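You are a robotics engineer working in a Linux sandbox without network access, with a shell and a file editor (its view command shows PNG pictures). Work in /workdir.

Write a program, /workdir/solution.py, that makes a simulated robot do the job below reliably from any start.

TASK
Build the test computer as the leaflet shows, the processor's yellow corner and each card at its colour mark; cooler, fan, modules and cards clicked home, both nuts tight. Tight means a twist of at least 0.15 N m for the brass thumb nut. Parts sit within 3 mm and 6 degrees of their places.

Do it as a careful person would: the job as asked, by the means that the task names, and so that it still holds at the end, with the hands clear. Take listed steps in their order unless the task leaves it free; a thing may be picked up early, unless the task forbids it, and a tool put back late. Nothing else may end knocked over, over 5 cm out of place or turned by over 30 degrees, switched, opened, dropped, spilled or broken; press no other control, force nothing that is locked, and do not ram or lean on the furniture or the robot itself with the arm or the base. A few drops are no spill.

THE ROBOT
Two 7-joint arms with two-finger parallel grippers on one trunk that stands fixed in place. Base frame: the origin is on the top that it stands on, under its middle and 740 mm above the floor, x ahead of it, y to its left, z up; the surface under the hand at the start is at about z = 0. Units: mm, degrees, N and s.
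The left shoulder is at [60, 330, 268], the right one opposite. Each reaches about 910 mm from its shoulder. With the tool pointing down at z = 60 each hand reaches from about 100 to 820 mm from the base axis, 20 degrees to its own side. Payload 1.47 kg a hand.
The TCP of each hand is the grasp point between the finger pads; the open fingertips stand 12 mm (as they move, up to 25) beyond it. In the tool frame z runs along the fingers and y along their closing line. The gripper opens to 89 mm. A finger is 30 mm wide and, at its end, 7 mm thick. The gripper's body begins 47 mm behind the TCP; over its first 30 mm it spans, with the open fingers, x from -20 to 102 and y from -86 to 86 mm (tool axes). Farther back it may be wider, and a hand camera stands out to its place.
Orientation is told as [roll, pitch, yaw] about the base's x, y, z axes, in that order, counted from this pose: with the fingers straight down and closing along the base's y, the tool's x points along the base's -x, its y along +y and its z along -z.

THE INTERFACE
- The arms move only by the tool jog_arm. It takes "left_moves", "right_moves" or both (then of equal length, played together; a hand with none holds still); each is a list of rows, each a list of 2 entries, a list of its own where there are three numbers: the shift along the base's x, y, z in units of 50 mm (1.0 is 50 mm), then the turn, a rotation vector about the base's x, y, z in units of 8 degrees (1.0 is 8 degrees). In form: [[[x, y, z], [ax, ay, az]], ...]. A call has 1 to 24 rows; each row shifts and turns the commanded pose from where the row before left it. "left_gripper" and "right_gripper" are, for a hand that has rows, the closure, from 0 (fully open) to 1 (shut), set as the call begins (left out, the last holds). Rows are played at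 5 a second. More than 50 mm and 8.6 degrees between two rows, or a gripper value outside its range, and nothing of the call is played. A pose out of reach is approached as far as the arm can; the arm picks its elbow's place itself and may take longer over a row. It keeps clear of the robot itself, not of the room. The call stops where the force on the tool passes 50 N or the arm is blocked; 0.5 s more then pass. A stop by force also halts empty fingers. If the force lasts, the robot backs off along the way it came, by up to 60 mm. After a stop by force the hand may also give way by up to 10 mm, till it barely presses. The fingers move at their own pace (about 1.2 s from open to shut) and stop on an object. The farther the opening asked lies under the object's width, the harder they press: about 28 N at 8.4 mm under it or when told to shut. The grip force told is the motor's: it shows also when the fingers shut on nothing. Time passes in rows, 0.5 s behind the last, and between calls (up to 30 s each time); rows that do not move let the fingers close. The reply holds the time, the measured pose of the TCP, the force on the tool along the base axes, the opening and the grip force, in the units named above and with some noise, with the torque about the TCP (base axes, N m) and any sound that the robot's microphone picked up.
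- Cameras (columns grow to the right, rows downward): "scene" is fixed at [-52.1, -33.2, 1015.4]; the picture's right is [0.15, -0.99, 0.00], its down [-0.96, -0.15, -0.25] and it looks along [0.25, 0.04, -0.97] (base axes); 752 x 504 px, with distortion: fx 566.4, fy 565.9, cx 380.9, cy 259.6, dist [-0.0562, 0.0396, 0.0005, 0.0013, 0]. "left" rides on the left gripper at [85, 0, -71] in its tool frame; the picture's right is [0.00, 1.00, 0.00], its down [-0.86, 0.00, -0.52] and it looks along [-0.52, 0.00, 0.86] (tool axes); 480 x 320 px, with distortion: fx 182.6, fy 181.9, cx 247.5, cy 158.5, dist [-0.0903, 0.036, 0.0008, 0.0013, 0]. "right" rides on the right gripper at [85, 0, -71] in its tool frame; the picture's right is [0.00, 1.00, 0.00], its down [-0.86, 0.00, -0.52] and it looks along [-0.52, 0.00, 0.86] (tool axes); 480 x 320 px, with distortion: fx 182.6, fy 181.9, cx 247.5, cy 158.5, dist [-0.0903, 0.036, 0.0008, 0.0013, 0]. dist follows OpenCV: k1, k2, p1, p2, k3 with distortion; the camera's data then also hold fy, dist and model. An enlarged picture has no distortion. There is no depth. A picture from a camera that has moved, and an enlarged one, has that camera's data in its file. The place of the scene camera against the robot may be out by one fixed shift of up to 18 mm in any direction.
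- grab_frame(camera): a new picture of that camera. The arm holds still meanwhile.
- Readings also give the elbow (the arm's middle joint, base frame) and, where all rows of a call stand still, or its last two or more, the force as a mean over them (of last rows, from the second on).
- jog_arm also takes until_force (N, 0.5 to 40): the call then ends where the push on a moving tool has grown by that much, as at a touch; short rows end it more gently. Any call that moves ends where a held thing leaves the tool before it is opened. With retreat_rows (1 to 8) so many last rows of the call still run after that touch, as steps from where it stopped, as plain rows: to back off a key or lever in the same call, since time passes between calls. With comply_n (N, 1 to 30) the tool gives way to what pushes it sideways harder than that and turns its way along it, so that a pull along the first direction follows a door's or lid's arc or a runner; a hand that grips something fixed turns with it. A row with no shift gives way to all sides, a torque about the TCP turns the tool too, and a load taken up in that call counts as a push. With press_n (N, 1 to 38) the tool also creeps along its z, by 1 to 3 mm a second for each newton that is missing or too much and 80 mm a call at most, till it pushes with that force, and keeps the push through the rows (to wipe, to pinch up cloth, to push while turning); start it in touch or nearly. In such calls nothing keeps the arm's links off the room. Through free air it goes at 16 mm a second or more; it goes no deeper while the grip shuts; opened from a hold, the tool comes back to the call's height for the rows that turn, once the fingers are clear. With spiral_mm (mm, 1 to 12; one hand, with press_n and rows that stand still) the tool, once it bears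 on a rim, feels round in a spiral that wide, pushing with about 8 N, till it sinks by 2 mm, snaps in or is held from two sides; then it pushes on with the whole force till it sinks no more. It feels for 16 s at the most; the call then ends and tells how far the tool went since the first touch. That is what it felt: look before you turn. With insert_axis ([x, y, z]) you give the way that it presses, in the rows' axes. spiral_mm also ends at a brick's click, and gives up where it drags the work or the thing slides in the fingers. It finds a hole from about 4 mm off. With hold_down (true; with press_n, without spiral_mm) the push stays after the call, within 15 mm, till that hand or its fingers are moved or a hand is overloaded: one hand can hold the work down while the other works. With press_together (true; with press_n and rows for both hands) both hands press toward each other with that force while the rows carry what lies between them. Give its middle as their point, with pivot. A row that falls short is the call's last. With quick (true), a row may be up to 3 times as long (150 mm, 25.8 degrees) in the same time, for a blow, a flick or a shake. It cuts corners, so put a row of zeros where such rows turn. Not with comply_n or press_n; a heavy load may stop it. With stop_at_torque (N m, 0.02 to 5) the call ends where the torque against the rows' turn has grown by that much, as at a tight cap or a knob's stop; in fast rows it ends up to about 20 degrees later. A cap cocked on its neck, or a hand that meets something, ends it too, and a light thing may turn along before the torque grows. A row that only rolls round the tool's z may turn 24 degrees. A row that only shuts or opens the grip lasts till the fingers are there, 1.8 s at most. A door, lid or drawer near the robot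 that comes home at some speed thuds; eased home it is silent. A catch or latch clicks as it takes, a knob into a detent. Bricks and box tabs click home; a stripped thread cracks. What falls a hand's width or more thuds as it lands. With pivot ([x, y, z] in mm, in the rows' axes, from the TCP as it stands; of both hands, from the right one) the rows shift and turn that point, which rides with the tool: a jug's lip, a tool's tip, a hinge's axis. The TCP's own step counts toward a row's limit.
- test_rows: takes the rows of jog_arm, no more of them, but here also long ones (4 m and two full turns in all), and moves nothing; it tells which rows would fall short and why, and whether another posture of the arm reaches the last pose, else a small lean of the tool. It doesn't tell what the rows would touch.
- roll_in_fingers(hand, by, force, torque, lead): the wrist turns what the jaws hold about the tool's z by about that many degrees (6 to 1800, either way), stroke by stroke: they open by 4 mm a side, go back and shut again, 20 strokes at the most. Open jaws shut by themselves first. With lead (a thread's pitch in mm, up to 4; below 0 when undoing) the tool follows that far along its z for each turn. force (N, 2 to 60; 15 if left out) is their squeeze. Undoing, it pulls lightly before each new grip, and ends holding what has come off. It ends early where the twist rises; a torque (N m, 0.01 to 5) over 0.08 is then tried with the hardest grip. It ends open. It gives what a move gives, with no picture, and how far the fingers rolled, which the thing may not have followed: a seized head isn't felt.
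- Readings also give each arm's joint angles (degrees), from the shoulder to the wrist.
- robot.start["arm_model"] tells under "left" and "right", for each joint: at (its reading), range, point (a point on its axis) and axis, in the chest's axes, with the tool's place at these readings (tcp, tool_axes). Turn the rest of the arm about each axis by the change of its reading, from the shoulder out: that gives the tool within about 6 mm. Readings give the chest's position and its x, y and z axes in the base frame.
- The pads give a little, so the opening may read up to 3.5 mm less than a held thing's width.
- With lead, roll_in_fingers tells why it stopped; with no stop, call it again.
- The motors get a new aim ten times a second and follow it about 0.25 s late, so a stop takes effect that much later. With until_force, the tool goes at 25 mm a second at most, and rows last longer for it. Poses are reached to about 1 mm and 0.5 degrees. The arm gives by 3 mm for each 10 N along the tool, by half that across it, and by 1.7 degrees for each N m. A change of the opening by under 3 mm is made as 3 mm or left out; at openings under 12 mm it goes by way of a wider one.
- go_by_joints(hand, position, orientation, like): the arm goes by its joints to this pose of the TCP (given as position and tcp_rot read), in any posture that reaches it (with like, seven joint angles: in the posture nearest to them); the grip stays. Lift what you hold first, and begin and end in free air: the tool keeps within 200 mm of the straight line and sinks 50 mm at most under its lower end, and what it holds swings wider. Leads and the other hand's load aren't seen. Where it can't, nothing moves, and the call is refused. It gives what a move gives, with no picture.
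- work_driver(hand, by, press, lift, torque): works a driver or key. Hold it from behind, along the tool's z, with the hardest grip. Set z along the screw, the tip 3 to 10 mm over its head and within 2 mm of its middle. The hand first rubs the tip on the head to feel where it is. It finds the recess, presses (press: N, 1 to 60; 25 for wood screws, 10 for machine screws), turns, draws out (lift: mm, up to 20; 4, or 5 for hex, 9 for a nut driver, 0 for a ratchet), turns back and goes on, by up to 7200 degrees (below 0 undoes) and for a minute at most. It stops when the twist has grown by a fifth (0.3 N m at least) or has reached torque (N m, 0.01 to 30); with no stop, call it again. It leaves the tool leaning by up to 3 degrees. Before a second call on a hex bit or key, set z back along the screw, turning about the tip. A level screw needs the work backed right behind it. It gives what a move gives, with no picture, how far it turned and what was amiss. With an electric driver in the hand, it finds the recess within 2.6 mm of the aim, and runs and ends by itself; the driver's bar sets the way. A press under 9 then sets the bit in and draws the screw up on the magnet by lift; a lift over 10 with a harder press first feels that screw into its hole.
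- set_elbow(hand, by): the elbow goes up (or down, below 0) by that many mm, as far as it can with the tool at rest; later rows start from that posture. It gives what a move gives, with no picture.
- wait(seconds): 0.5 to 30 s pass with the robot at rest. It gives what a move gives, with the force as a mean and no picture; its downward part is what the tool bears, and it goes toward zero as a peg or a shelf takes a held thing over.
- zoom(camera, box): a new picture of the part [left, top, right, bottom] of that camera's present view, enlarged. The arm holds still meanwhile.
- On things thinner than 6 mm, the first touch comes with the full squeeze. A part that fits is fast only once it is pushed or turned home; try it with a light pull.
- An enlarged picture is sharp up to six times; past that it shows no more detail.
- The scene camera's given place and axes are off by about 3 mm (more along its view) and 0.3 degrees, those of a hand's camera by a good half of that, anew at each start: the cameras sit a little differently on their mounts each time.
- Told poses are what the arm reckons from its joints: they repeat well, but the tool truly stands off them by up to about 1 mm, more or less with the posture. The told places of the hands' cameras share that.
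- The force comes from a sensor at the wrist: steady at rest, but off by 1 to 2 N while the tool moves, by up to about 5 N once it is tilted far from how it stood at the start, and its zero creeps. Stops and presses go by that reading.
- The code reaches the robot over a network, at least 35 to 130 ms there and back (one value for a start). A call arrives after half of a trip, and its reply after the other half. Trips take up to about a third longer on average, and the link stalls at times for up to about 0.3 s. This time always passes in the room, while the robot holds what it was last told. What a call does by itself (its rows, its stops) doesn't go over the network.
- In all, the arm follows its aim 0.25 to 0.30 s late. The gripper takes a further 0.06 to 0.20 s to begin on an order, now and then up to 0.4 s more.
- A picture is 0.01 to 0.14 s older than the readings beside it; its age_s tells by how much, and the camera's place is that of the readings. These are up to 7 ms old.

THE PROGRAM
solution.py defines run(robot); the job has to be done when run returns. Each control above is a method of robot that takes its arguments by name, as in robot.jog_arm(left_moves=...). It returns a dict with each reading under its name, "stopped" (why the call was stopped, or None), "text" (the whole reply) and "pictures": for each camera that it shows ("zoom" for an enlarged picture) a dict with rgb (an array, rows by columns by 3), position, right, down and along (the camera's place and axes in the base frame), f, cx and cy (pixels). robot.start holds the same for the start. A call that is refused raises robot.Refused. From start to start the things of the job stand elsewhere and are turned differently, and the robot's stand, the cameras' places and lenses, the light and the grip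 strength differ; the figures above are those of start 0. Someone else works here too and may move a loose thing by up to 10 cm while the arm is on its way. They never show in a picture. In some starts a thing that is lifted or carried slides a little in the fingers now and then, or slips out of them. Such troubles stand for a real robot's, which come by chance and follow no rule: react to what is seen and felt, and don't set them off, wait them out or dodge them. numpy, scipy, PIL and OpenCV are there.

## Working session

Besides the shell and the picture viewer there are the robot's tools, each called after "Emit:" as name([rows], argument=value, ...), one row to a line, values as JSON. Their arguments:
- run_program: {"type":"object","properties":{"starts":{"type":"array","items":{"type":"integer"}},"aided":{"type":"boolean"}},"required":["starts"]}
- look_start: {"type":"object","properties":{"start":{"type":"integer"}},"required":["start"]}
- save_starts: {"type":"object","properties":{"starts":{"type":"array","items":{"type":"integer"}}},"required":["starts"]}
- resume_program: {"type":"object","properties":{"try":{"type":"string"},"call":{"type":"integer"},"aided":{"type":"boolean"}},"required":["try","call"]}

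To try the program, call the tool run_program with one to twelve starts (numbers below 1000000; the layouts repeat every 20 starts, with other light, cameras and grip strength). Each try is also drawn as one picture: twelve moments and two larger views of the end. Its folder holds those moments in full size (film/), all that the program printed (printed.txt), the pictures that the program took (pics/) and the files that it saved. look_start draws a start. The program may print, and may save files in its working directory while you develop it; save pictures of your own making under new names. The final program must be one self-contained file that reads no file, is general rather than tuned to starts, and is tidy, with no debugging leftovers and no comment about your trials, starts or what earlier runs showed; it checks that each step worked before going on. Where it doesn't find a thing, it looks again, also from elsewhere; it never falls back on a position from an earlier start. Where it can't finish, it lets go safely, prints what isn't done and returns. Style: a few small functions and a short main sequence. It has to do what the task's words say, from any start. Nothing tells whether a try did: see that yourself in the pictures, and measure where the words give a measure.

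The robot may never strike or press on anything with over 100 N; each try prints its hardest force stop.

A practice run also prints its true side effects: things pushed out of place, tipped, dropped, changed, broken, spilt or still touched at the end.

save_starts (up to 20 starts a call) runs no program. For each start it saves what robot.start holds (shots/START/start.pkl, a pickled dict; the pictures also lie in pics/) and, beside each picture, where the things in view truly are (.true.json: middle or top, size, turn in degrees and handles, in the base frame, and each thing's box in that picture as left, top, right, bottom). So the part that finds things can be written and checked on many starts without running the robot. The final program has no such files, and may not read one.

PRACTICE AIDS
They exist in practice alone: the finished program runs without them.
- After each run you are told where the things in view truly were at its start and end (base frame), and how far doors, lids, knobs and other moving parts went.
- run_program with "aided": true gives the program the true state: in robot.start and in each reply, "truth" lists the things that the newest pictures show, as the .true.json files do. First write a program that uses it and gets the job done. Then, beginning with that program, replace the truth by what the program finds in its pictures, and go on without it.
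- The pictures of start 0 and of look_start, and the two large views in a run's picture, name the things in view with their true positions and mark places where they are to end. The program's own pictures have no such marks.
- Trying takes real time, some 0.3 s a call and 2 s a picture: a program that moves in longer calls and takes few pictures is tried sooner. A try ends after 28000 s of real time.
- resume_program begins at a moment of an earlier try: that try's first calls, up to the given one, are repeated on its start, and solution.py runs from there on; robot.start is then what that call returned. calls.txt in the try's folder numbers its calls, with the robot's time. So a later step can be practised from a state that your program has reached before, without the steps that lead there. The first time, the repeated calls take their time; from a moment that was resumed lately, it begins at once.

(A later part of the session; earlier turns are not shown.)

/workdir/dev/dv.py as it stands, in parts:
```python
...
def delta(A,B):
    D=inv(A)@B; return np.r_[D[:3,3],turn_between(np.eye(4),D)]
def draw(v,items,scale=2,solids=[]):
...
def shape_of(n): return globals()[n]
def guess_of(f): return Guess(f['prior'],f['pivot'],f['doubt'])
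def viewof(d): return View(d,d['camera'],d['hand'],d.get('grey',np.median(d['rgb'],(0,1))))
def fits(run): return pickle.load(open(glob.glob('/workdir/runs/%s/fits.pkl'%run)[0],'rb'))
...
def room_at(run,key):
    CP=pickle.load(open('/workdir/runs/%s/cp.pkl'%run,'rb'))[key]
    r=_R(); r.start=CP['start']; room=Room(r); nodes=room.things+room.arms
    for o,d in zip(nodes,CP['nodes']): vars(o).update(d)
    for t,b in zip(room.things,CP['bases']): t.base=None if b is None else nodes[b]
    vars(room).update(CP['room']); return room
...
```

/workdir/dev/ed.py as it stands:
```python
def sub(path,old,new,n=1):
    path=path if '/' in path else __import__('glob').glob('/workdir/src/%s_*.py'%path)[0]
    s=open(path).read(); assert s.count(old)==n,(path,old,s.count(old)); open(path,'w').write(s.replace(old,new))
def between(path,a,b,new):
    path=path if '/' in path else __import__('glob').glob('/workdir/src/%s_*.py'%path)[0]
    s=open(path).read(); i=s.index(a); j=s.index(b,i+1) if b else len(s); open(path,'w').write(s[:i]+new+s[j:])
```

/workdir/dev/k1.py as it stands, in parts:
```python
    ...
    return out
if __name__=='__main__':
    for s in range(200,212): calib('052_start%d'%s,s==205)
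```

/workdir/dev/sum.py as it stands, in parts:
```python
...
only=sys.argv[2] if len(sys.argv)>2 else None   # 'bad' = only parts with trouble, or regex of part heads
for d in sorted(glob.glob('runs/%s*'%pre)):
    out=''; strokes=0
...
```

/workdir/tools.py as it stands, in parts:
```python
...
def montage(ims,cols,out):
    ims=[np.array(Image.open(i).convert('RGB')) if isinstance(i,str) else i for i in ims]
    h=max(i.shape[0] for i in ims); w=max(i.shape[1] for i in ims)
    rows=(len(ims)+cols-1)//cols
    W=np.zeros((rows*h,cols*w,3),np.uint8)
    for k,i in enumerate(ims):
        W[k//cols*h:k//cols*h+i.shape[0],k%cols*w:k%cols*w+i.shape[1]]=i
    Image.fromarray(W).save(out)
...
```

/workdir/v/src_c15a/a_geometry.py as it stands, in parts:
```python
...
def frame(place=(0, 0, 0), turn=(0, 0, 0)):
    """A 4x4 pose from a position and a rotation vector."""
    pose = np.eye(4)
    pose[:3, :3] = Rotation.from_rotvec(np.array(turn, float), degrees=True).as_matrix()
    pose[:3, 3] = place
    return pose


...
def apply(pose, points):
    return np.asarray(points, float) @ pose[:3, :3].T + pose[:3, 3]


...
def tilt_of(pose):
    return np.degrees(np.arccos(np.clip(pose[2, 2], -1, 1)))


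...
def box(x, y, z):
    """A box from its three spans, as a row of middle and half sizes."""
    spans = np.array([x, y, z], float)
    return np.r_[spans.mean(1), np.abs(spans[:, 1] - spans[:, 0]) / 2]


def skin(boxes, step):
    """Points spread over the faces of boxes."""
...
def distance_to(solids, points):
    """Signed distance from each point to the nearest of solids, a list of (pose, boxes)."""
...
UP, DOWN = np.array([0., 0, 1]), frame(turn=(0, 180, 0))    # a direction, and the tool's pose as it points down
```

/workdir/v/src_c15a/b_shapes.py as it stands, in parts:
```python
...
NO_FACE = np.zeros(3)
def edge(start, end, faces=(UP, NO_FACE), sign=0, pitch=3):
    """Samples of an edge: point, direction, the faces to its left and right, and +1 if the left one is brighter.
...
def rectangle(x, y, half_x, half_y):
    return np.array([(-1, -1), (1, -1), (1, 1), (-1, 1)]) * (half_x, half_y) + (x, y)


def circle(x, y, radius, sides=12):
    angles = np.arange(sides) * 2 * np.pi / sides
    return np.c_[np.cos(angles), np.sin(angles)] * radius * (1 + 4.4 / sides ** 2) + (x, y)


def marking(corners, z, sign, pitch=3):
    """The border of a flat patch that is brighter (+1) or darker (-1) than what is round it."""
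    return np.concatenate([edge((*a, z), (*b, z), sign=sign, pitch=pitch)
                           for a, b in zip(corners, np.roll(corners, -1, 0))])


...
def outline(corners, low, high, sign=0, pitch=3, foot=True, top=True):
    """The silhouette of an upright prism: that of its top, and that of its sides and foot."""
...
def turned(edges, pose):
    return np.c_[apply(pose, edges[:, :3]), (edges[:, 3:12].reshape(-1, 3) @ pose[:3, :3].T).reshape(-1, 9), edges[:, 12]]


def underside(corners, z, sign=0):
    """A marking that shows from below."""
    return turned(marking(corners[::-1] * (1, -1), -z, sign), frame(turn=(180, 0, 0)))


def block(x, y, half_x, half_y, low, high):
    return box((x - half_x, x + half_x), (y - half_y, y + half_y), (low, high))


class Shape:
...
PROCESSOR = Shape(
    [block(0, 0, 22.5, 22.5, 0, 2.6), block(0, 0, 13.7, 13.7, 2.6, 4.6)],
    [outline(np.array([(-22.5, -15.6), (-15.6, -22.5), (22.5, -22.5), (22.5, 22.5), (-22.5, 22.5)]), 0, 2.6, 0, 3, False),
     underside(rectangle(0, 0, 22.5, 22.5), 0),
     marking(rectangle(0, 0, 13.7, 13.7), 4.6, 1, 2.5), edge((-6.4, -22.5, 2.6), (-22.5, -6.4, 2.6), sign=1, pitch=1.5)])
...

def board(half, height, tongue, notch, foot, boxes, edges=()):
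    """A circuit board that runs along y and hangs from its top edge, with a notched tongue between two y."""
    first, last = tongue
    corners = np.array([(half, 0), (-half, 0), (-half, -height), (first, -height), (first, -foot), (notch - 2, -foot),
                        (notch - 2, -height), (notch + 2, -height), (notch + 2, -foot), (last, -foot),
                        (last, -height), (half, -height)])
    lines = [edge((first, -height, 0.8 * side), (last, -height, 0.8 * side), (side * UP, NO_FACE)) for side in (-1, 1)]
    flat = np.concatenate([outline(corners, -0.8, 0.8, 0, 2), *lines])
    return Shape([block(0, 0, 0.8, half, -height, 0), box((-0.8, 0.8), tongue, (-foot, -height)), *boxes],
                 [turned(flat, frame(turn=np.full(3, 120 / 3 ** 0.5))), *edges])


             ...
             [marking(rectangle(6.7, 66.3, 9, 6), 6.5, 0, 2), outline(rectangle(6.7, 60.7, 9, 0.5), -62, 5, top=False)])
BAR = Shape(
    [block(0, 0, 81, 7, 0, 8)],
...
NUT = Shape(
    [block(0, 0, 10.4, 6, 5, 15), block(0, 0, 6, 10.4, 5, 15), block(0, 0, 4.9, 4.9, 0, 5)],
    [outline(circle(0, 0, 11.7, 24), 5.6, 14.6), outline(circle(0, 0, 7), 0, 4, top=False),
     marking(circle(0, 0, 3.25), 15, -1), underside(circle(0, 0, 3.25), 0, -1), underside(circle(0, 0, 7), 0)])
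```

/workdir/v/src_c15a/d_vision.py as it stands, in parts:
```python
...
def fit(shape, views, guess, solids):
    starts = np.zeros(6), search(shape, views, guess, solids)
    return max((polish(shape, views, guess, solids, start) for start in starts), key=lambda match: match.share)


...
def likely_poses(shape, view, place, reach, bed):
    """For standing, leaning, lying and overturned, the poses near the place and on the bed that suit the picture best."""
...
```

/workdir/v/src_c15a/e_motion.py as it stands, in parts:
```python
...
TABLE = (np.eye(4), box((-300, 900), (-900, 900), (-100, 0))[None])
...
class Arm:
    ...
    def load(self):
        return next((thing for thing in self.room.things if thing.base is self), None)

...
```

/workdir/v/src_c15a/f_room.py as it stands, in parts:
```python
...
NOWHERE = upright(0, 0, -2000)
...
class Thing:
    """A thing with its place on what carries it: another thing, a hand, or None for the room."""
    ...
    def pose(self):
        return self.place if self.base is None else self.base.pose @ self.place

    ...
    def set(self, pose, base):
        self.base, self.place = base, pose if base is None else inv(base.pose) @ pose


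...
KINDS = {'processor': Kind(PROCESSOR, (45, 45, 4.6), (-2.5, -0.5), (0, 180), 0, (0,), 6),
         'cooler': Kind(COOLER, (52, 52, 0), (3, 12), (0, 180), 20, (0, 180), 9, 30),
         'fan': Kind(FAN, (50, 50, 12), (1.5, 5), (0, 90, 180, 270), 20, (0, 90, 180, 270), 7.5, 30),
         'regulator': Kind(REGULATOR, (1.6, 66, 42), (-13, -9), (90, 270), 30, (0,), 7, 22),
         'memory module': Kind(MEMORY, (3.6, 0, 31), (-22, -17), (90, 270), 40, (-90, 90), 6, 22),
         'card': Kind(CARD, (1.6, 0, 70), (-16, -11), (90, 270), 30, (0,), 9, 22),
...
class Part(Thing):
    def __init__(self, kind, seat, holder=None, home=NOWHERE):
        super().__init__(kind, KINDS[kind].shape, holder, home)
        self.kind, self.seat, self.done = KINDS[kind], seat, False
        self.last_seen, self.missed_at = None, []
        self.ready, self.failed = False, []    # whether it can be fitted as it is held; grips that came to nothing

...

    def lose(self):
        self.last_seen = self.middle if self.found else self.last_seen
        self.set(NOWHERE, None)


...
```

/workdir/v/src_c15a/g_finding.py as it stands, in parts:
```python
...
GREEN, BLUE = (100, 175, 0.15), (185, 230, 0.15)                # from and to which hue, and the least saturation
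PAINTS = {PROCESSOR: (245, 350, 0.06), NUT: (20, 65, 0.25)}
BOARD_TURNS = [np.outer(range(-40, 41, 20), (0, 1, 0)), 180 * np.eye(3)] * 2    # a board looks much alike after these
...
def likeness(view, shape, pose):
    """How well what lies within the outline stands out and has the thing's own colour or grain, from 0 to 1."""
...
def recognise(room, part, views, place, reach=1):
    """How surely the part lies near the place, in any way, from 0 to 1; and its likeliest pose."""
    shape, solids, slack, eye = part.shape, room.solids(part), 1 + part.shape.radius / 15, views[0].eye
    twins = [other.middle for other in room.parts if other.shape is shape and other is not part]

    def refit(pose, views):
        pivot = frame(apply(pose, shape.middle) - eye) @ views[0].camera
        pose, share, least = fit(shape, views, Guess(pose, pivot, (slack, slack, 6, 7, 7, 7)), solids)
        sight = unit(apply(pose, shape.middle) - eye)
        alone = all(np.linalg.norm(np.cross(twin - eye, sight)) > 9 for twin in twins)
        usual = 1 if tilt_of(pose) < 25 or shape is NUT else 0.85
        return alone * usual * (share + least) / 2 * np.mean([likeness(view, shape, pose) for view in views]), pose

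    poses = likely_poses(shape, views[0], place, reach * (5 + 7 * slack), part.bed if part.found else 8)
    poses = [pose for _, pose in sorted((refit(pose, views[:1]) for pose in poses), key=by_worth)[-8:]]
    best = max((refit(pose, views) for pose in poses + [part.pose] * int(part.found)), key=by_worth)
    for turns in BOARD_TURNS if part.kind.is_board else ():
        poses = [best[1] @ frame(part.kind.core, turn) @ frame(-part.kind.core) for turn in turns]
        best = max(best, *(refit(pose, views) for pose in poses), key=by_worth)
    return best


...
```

View /workdir/v/a.png

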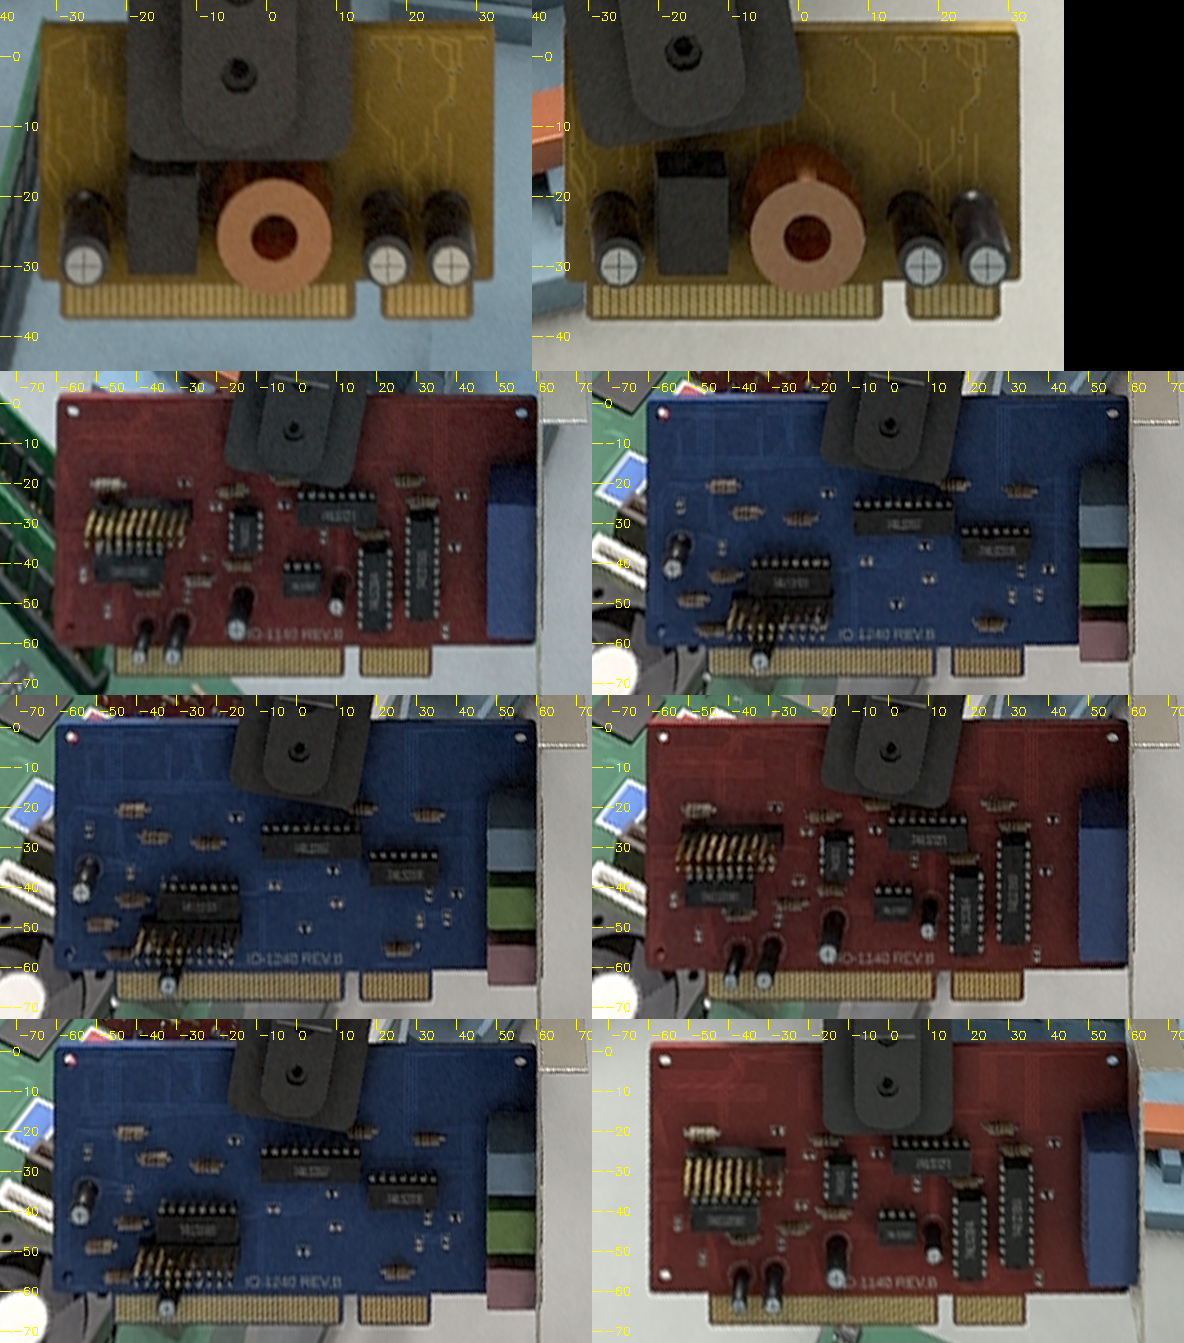

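```bash
cd /workdir; export PYTHONPATH=$PYTHONPATH:dev; python3 - <<'E'
from ed import *
between('b','def board(','BAR = Shape(','''def board(half, height, tongue, notch, foot, boxes, chips=(), bracket=()):
    """A circuit board that runs along y and hangs from its top edge, with a notched, gilt tongue between two y."""
    first, last = tongue
    corners = np.array([(half, 0), (-half, 0), (-half, -height), (first, -height), (first, -foot), (notch - 2, -foot),
                        (notch - 2, -height), (notch + 2, -height), (notch + 2, -foot), (last, -foot),
                        (last, -height), (half, -height)])
    gilt = [edge(*((y, -height - 0.2, 0.8 * side) for y in tongue[::-side]), (side * UP, NO_FACE), 1, 2) for side in (-1, 1)]
    flat = np.concatenate([outline(corners, -0.8, 0.8, 0, 2), *gilt, *(marking(chip, 1.8, 0, 4) for chip in chips),
                           *(underside(chip, -1.8, 0, 4) for chip in chips)])
    return Shape([block(0, 0, 0.8, half, -height, 0), box((-0.8, 0.8), tongue, (-foot, -height)), *boxes],
                 [turned(flat, frame(turn=np.full(3, 120 / 3 ** 0.5))), *bracket])


REGULATOR = board(33, 36.2, (-30, 30), 14.5, 42, [block(-5, 0, 4.2, 30, -33, -17)])
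MEMORY = board(54, 25, (-52, 52), 0, 31, [block(0, 0, 1.8, 50, -22.6, -10.6)],
               chips=[rectangle(y, -16.6, 4.8, 6) for y in np.linspace(-44.8, 44.8, 8)])
CARD = board(60, 62, (-45.5, 34), 13.7, 70,
             [block(5, 0, 4, 58, -60, -20), block(6.7, 60.7, 9, 0.5, -62, 6.5), block(6.7, 66.3, 9, 6, 5.5, 6.5)],
             bracket=[marking(rectangle(6.7, 66.3, 9, 6), 6.5, 0, 2),
                      outline(rectangle(6.7, 60.7, 9, 0.5), -62, 5, top=False)])
''')
sub('b','''def underside(corners, z, sign=0):''','''def underside(corners, z, sign=0, pitch=3):''')
sub('b','''-z, sign), frame''','''-z, sign, pitch), frame''')
E
cat > dev/r3.py <<'E'
from dv import *
import collections
R=collections.defaultdict(list)
for r in sorted(glob.glob('runs/049*')+glob.glob('runs/050*'))[::2]:
  for k,f in enumerate(pickle.load(open(r+'/fits.pkl','rb'))):
    if f['name'] in('MEMORY','CARD','REGULATOR') and 'doubt' in f and f['share']>.4:
        kind='show' if abs(f['doubt'][1]-.009)<1e-6 else 'far' if np.linalg.norm(f['views'][0]['camera'][:3,3]-f['pose'][:3,3])>400 else 'slot%d'%len(f['views'])
        g=guess_of(f); sh=shape_of(f['name']); m=fit(sh,[viewof(v) for v in f['views']],g,f['solids'])
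        foot=frame((0,0,sh.skin[:,2].min())); R[f['name'],kind].append([f['share'],m.share,*delta(f['pose']@foot,m.pose@foot)])
for k,v in sorted(R.items()): v=np.array(v); print(k,len(v),v.mean(0),'sd',v.std(0)[2:],'min',v[:,:2].min(0))
E
time python3 dev/r3.py
```

```text
('CARD', 'far') 33 [ 0.79  0.79 -0.1  -0.   -0.    0.    0.08 -0.  ] sd [0.62 0.01 0.01 0.   0.51 0.01] min [0.61 0.6 ]
('CARD', 'show') 42 [ 0.73  0.7  -0.1   0.1  -0.    0.01  0.09 -0.  ] sd [0.07 0.32 0.03 0.04 0.07 0.01] min [0.61 0.6 ]
('CARD', 'slot1') 24 [ 0.7   0.7  -0.03  0.13  0.   -0.    0.07 -0.02] sd [0.09 0.48 0.01 0.   0.58 0.09] min [0.58 0.57]
('CARD', 'slot2') 24 [ 0.7  0.7  0.   0.   0.  -0.  -0.  -0. ] sd [0.01 0.   0.   0.   0.01 0.  ] min [0.6 0.6]
('MEMORY', 'far') 20 [ 0.79  0.61  0.46  0.22  0.   -0.    0.3  -0.03] sd [1.96 1.12 0.05 0.01 2.62 0.13] min [0.67 0.44]
('MEMORY', 'show') 17 [ 0.84  0.7  -0.02  0.02  0.15  0.01  0.03  0.03] sd [0.15 0.12 1.3  0.2  0.5  0.09] min [0.78 0.33]
('MEMORY', 'slot1') 16 [ 0.86  0.86 -0.01  0.12 -0.   -0.   -0.01  0.01] sd [0.07 0.39 0.   0.   0.14 0.04] min [0.77 0.76]
('MEMORY', 'slot2') 16 [ 0.82  0.82 -0.01  0.01 -0.   -0.   -0.04  0.01] sd [0.05 0.07 0.01 0.   0.18 0.05] min [0.73 0.74]
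('REGULATOR', 'far') 10 [ 0.85  0.8  -0.13  0.03 -0.   -0.   -0.14  0.01] sd [0.71 0.46 0.02 0.   1.63 0.05] min [0.68 0.62]
('REGULATOR', 'show') 8 [ 0.86  0.77  0.07 -0.   -0.05  0.   -0.11  0.02] sd [0.26 0.02 0.02 0.02 0.39 0.05] min [0.77 0.69]
('REGULATOR', 'slot1') 8 [ 0.84  0.82 -0.    0.09 -0.   -0.    0.    0.01] sd [0.23 0.23 0.01 0.   0.32 0.03] min [0.74 0.75]
('REGULATOR', 'slot2') 8 [ 0.76  0.74  0.01 -0.02 -0.    0.   -0.01 -0.  ] sd [0.06 0.08 0.   0.   0.08 0.02] min [0.69 0.66]
real	0m56.736s
user	0m52.238s
sys	0m4.303s
```

```bash
cd /workdir; export PYTHONPATH=$PYTHONPATH:dev; cat > dev/r4.py <<'E'
from dv import *
out=[]
for r in sorted(glob.glob('runs/049*')+glob.glob('runs/050*'))[::2]:
  for k,f in enumerate(pickle.load(open(r+'/fits.pkl','rb'))):
    if f['name'] in('MEMORY','REGULATOR') and 'doubt' in f and f['share']>.4 and abs(f['doubt'][1]-.009)<1e-6:
        g=guess_of(f); sh=shape_of(f['name']); v=viewof(f['views'][0]); m=fit(sh,[v],g,f['solids'])
        out.append((m.share,f['name'],draw(v,[(sh,m.pose)],2)[140:500,180:780].copy(),f['doubt'][0],r,k))
out.sort(key=by_worth); print([(round(o[0],2),o[1][0],o[3]) for o in out])
M=[o[2] for o in out if o[1]=='MEMORY']; Rg=[o[2] for o in out if o[1]!='MEMORY']
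montage([M[0],M[2],M[5],M[-1],Rg[0],Rg[-1]],2,'v/a.png')
E
python3 dev/r4.py
```

```text
[(np.float64(0.63), 'M', np.float64(1.5)), (np.float64(0.64), 'M', np.float64(1.5)), (np.float64(0.65), 'M', np.float64(1.5)), (np.float64(0.67), 'M', np.float64(1.5)), (np.float64(0.69), 'R', np.float64(1.5)), (np.float64(0.72), 'R', np.float64(1.5)), (np.float64(0.72), 'M', np.float64(1.5)), (np.float64(0.72), 'M', np.float64(1.5)), (np.float64(0.72), 'M', np.float64(1.5)), (np.float64(0.72), 'M', np.float64(1.5)), (np.float64(0.73), 'M', np.float64(1.5)), (np.float64(0.73), 'M', np.float64(1.5)), (np.float64(0.73), 'M', np.float64(1.5)), (np.float64(0.74), 'M', np.float64(1.5)), (np.float64(0.74), 'M', np.float64(1.5)), (np.float64(0.77), 'M', np.float64(4.0)), (np.float64(0.78), 'R', np.float64(1.5)), (np.float64(0.78), 'M', np.float64(1.5)), (np.float64(0.78), 'R', np.float64(1.5)), (np.float64(0.79), 'R', np.float64(1.5)), (np.float64(0.79), 'R', np.float64(1.5)), (np.float64(0.8), 'R', np.float64(1.5)), (np.float64(0.81), 'M', np.float64(1.5)), (np.float64(0.81), 'M', np.float64(1.5)), (np.float64(0.82), 'R', np.float64(1.5))]
```

View /workdir/v/a.png

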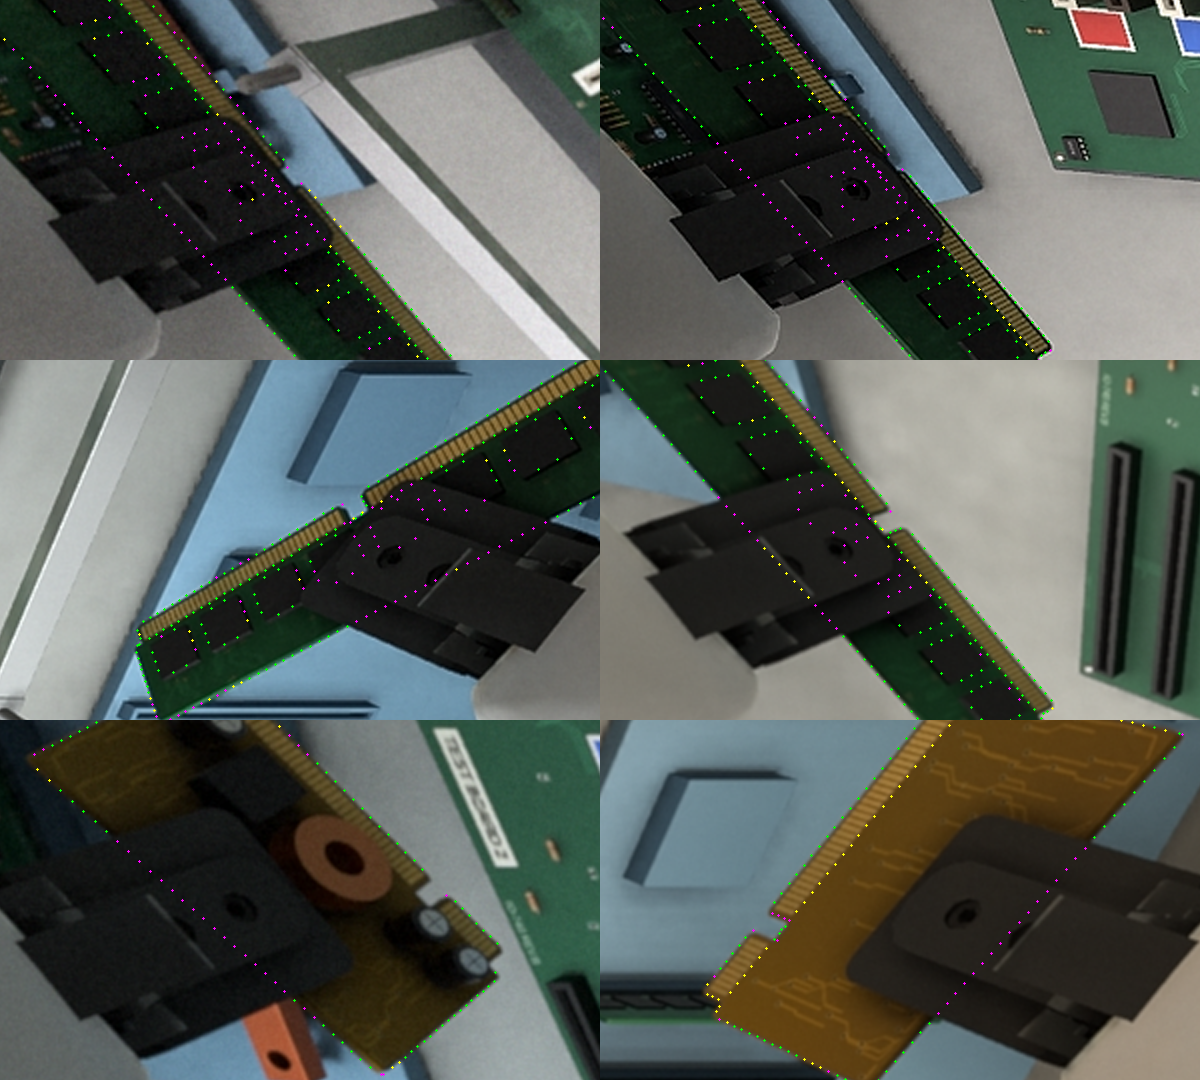

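```bash
cd /workdir; export PYTHONPATH=$PYTHONPATH:dev; python3 - <<'E'
from ed import *
sub('b','board(33, 36.2,','board(33, 36.4,')
sub('g','''PAINTS = {PROCESSOR: (245, 350, 0.06), NUT: (20, 65, 0.25)}''','''PAINTS = {PROCESSOR: (245, 350, 0.06), REGULATOR: (20, 65, 0.25), MEMORY: GREEN, NUT: (20, 65, 0.25)}''')
sub('g','''        usual = 1 if tilt_of(pose) < 25 or shape is NUT else 0.85
        return alone * usual * (share + least) / 2 * np.mean([likeness(view, shape, pose) for view in views]), pose''',
'''        looks = (share + least) / 2 * np.mean([likeness(view, shape, pose) for view in views])
        return alone * part.steadiness(pose) * looks, pose''')
sub('f','''        self.kind, self.seat, self.done = KINDS[kind], seat, False''','''        self.kind, self.seat, self.done, self.home = KINDS[kind], seat, False, Thing(kind, self.shape, holder, home)''')
sub('f','''    def lose(self):''','''    def steadiness(self, pose):
        """How likely it is to stay in this pose, from 0 to 1: a board does not stand on its edge, save in its slot."""
        if not self.kind.is_board:
            return 1 if tilt_of(pose) < 25 or self.shape is NUT else 0.85
        at_home = np.linalg.norm(apply(pose, self.shape.middle) - self.home.middle) < 8
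        return 1 if at_home else np.interp(abs(pose[2, 0]), (0.2, 0.4, 1), (0.5, 0.85, 1))

    def lose(self):''')
E
python3 - <<'E'
from dv import *
for r in sorted(glob.glob('runs/051*')+glob.glob('runs/056*')):
    F=pickle.load(open(r+'/fits.pkl','rb'))
    print(r[5:],' '.join('%d:%s%d/%.0f/t%.0f'%(k,f['name'][0],len(f['views']),100*f['share'],tilt_of(f['pose'])) for k,f in enumerate(F) if 'place' in f and f['name'] in('MEMORY','CARD','REGULATOR') and len(f['views'])==2))
E
```

```text
051_start160 
051_start161 
051_start162 61:R2/71/t107 80:R2/72/t108 99:R2/64/t106 100:R2/71/t107 103:R2/70/t95 122:R2/74/t112 141:R2/76/t107 142:R2/71/t97 160:R2/70/t106 268:M2/42/t45
051_start163 92:C2/63/t87 93:C2/67/t85 94:C2/70/t87 95:C2/63/t87 96:C2/59/t92 97:C2/64/t85 98:C2/65/t86 99:C2/68/t86 100:C2/71/t87 115:C2/43/t93 132:C2/37/t79 149:C2/41/t86
051_start164 60:R2/72/t107 78:R2/74/t106 96:R2/64/t107 97:R2/71/t107 115:R2/67/t106 134:R2/64/t106 135:R2/70/t107 153:R2/64/t99 154:R2/65/t96 155:R2/73/t107 175:M2/52/t62 211:M2/39/t18 229:M2/50/t2 247:M2/42/t6 266:M2/21/t64 267:M2/28/t112 268:M2/45/t156 269:M2/36/t19
051_start165 58:C2/64/t53 59:C2/65/t59 60:C2/63/t59 61:C2/69/t67 125:C2/68/t90 128:C2/53/t89
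051_start166 
051_start167 56:C2/66/t2 115:C2/46/t99 132:C2/47/t72 152:C2/65/t108
051_start168 61:R2/58/t98 64:R2/69/t105 82:R2/68/t107 100:R2/59/t107 101:R2/67/t108 104:R2/69/t106 122:R2/74/t107 127:R2/22/t21 128:R2/26/t2 146:R2/75/t104 164:R2/67/t107 167:R2/16/t79 168:R2/33/t100 169:R2/46/t27 170:R2/69/t97 171:R2/72/t106 172:R2/71/t106 173:R2/68/t106 174:R2/68/t105 233:M2/73/t63 234:M2/71/t70 235:M2/68/t71 236:M2/66/t67 253:M2/37/t6 273:M2/56/t7 274:M2/45/t3 294:M2/65/t67 295:M2/66/t71 296:M2/62/t67 305:M2/44/t6
051_start169 
051_start170 61:C2/48/t92 66:C2/64/t88
051_start171 56:R2/71/t107 75:R2/62/t93 100:M2/56/t87 133:M2/58/t5 150:M2/57/t61 151:M2/42/t66 152:M2/63/t67 157:M2/53/t91 166:M2/25/t67 167:M2/15/t20 183:M2/51/t92 184:M2/37/t31 200:M2/54/t83
056_start162 68:M2/71/t84
056_start163 62:M2/69/t85
```

```bash
cd /workdir; export PYTHONPATH=$PYTHONPATH:dev; cat > dev/r5.py <<'E'
from dv import *
import multiprocessing as mp
IDX={'MEMORY':4,'CARD':6,'REGULATOR':3,'COOLER':1,'FAN':2,'PROCESSOR':0,'BAR':9,'NUT':10}
def job(a):
    run,k=a; run=glob.glob('runs/%s*'%run)[0][5:]; f=fits(run)[k]; cps=pickle.load(open('runs/%s/cp.pkl'%run,'rb'))
    key=max((c['n'],str(kk),kk) for kk,c in cps.items() if not str(kk).startswith('wide') and c['n']<=f['n'])[2] if any(not str(kk).startswith('wide') and c['n']<=f['n'] for kk,c in cps.items()) else next(kk for kk in cps if not str(kk).startswith('wide'))
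    room=room_at(run,key); sh=shape_of(f['name'])
    same=[p for p in room.parts if p.shape is sh]
    part=next((p for p in same if not any(np.allclose(p.pose,s[0],atol=3) for s in f['solids'])),same[0])
    room.solids=lambda *w: f['solids']; views=[viewof(d) for d in f['views']]
    part.set(NOWHERE,None)
    if len(views)>1 and '--prior' in sys.argv: part.set(f['pose'],None)
    t=time.time(); w,pose=recognise(room,part,views,f['place']); t=time.time()-t
    im=draw(views[0],[(sh,pose)],1.5,f['solids'])[:, 90:630].copy()
    cv2.putText(im,'%s %d: %.2f t%.0f (old %.2f t%.0f) %.0fs'%(run[-3:],k,w,tilt_of(pose),f['share'],tilt_of(f['pose']),t),(3,20),0,.6,(255,255,0),2)
    return cv2.resize(im,None,fx=.75,fy=.75,interpolation=cv2.INTER_AREA),(run[-3:],k,round(w,2),round(tilt_of(pose)),apply(pose,sh.middle).round(1).tolist())
if __name__=='__main__':
    jobs=[(s.split(':')[0],int(k)) for s in sys.argv[1:] if ':' in s for k in s.split(':')[1].split(',')]
    with mp.Pool(2) as p: R=p.map(job,jobs,1)
    for r in R: print(*r[1])
    montage([r[0] for r in R],4,'v/a.png')
E
export OMP_NUM_THREADS=1; time python3 dev/r5.py 051_start162:268 051_start164:175,211,247,266 051_start168:233,253,273 051_start171:100,133,150,157,166,183,184 056_start162:68
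```

```text
162 268 0.82 110 [211.5, -219.2, 8.1]
164 175 0.62 68 [252.8, -221.9, 23.8]
164 211 0.37 82 [229.0, -218.5, 20.0]
164 247 0.38 94 [251.1, -224.2, 20.4]
164 266 0.13 107 [254.9, -207.0, 34.3]
168 233 0.87 65 [167.7, -216.2, 15.5]
168 253 0.16 87 [196.3, 19.8, 36.2]
168 273 0.43 77 [193.6, 22.8, 25.7]
171 100 0.7 94 [253.7, -218.3, 18.9]
171 133 0.51 154 [272.3, -216.5, 6.1]
171 150 0.7 65 [261.2, -217.2, 18.4]
171 157 0.72 90 [141.6, 119.1, 4.7]
171 166 0.0 136 [253.3, -224.4, 53.9]
171 183 0.75 93 [144.9, 123.7, 2.1]
171 184 0.91 91 [146.2, 118.5, 1.2]
162 68 0.89 94 [137.0, -114.9, 2.1]
real	2m52.234s
user	5m25.809s
sys	0m4.424s
```

View /workdir/v/a.png

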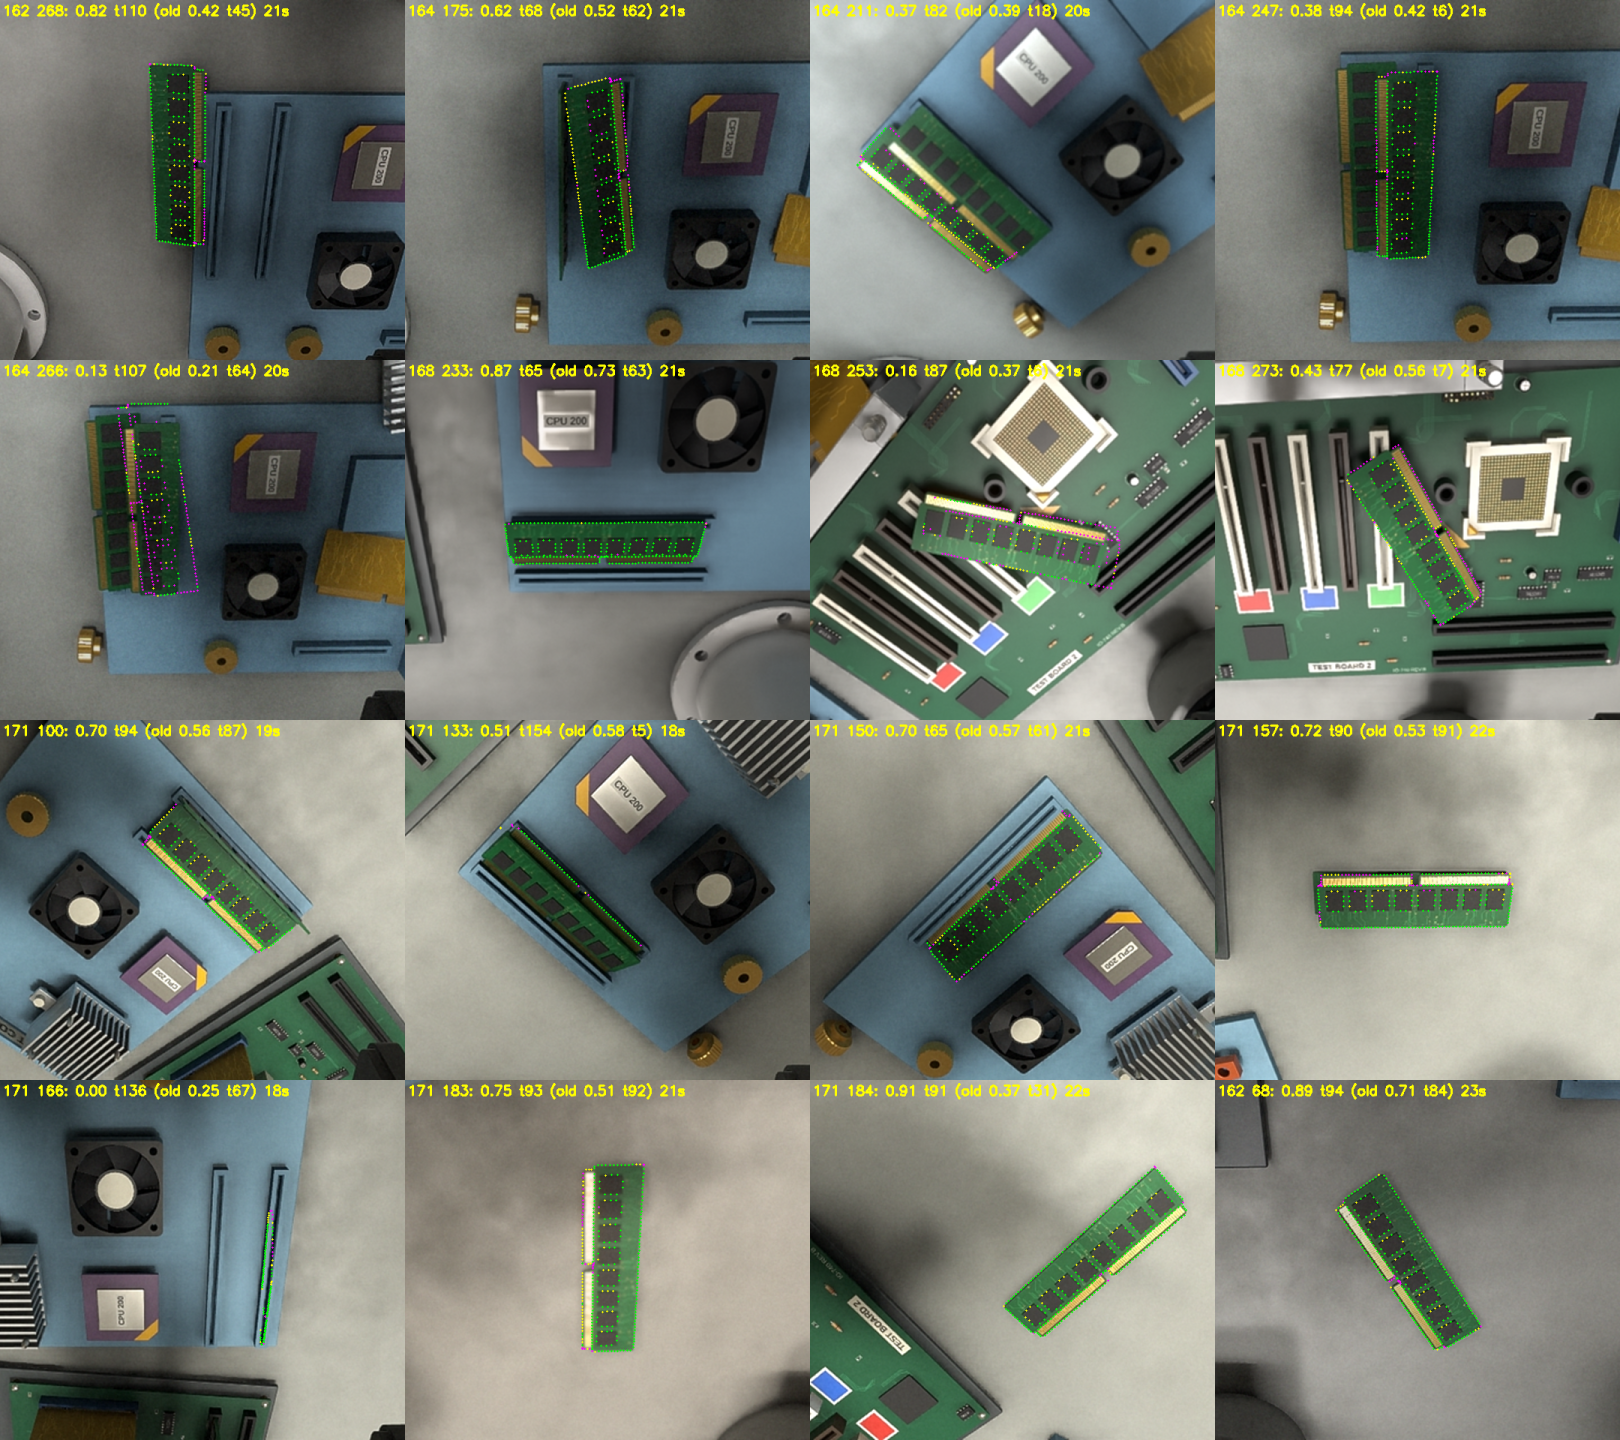

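```bash
cd /workdir; export PYTHONPATH=$PYTHONPATH:dev; python3 - <<'E'
from ed import *
sub('g','''        return alone * part.steadiness(pose) * looks, pose
''','''        sunk = -distance_to(solids + [TABLE], apply(pose, shape.skin)).min() * (len(views) > 1)
        return alone * part.steadiness(pose) * np.interp(sunk, (3, 10), (1, 0.4)) * looks, pose
''')
sub('g','''    poses = likely_poses(shape, views[0], place, reach * (5 + 7 * slack), part.bed if part.found else 8)
''','''    columns = np.c_[circle(*place[:2], 0.6 * shape.radius), np.zeros(12)] + np.arange(8, 30)[:, None, None] * UP
    bed = part.bed if part.found else 8 + np.median((distance_to(solids, columns) < 2).sum(0))
    poses = likely_poses(shape, views[0], place, reach * (5 + 7 * slack), bed)
''')
E
export OMP_NUM_THREADS=1; time python3 dev/r5.py 051_start163:92,115,132 051_start165:58,125 051_start167:115,132,152 051_start170:61 051_start162:103,160 051_start168:61,127,169 051_start171:75,133
```

```text
163 92 0.74 87 [355.6, 315.9, 23.4]
163 115 0.36 80 [355.8, 325.9, 42.9]
163 132 0.22 76 [337.4, 329.4, 54.5]
165 58 0.33 77 [310.2, 406.2, 53.0]
165 125 0.82 87 [340.1, 412.8, 24.7]
167 115 0.49 99 [251.0, 391.9, 22.5]
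167 132 0.53 79 [250.7, 388.1, 33.6]
167 152 0.74 108 [233.3, 277.5, 12.9]
170 61 0.6 73 [299.8, 7.7, 40.1]
162 103 0.78 114 [143.0, -119.3, 3.5]
162 160 0.9 105 [206.4, -126.9, 4.4]
168 61 0.56 98 [342.5, -158.4, 22.9]
168 127 0.0 113 [311.9, 35.5, 43.1]
168 169 0.72 104 [313.9, 58.0, 8.5]
171 75 0.84 91 [395.1, -360.8, 8.5]
171 133 0.21 48 [256.8, -211.9, 23.8]
real	2m47.461s
user	5m4.752s
sys	0m17.022s
```

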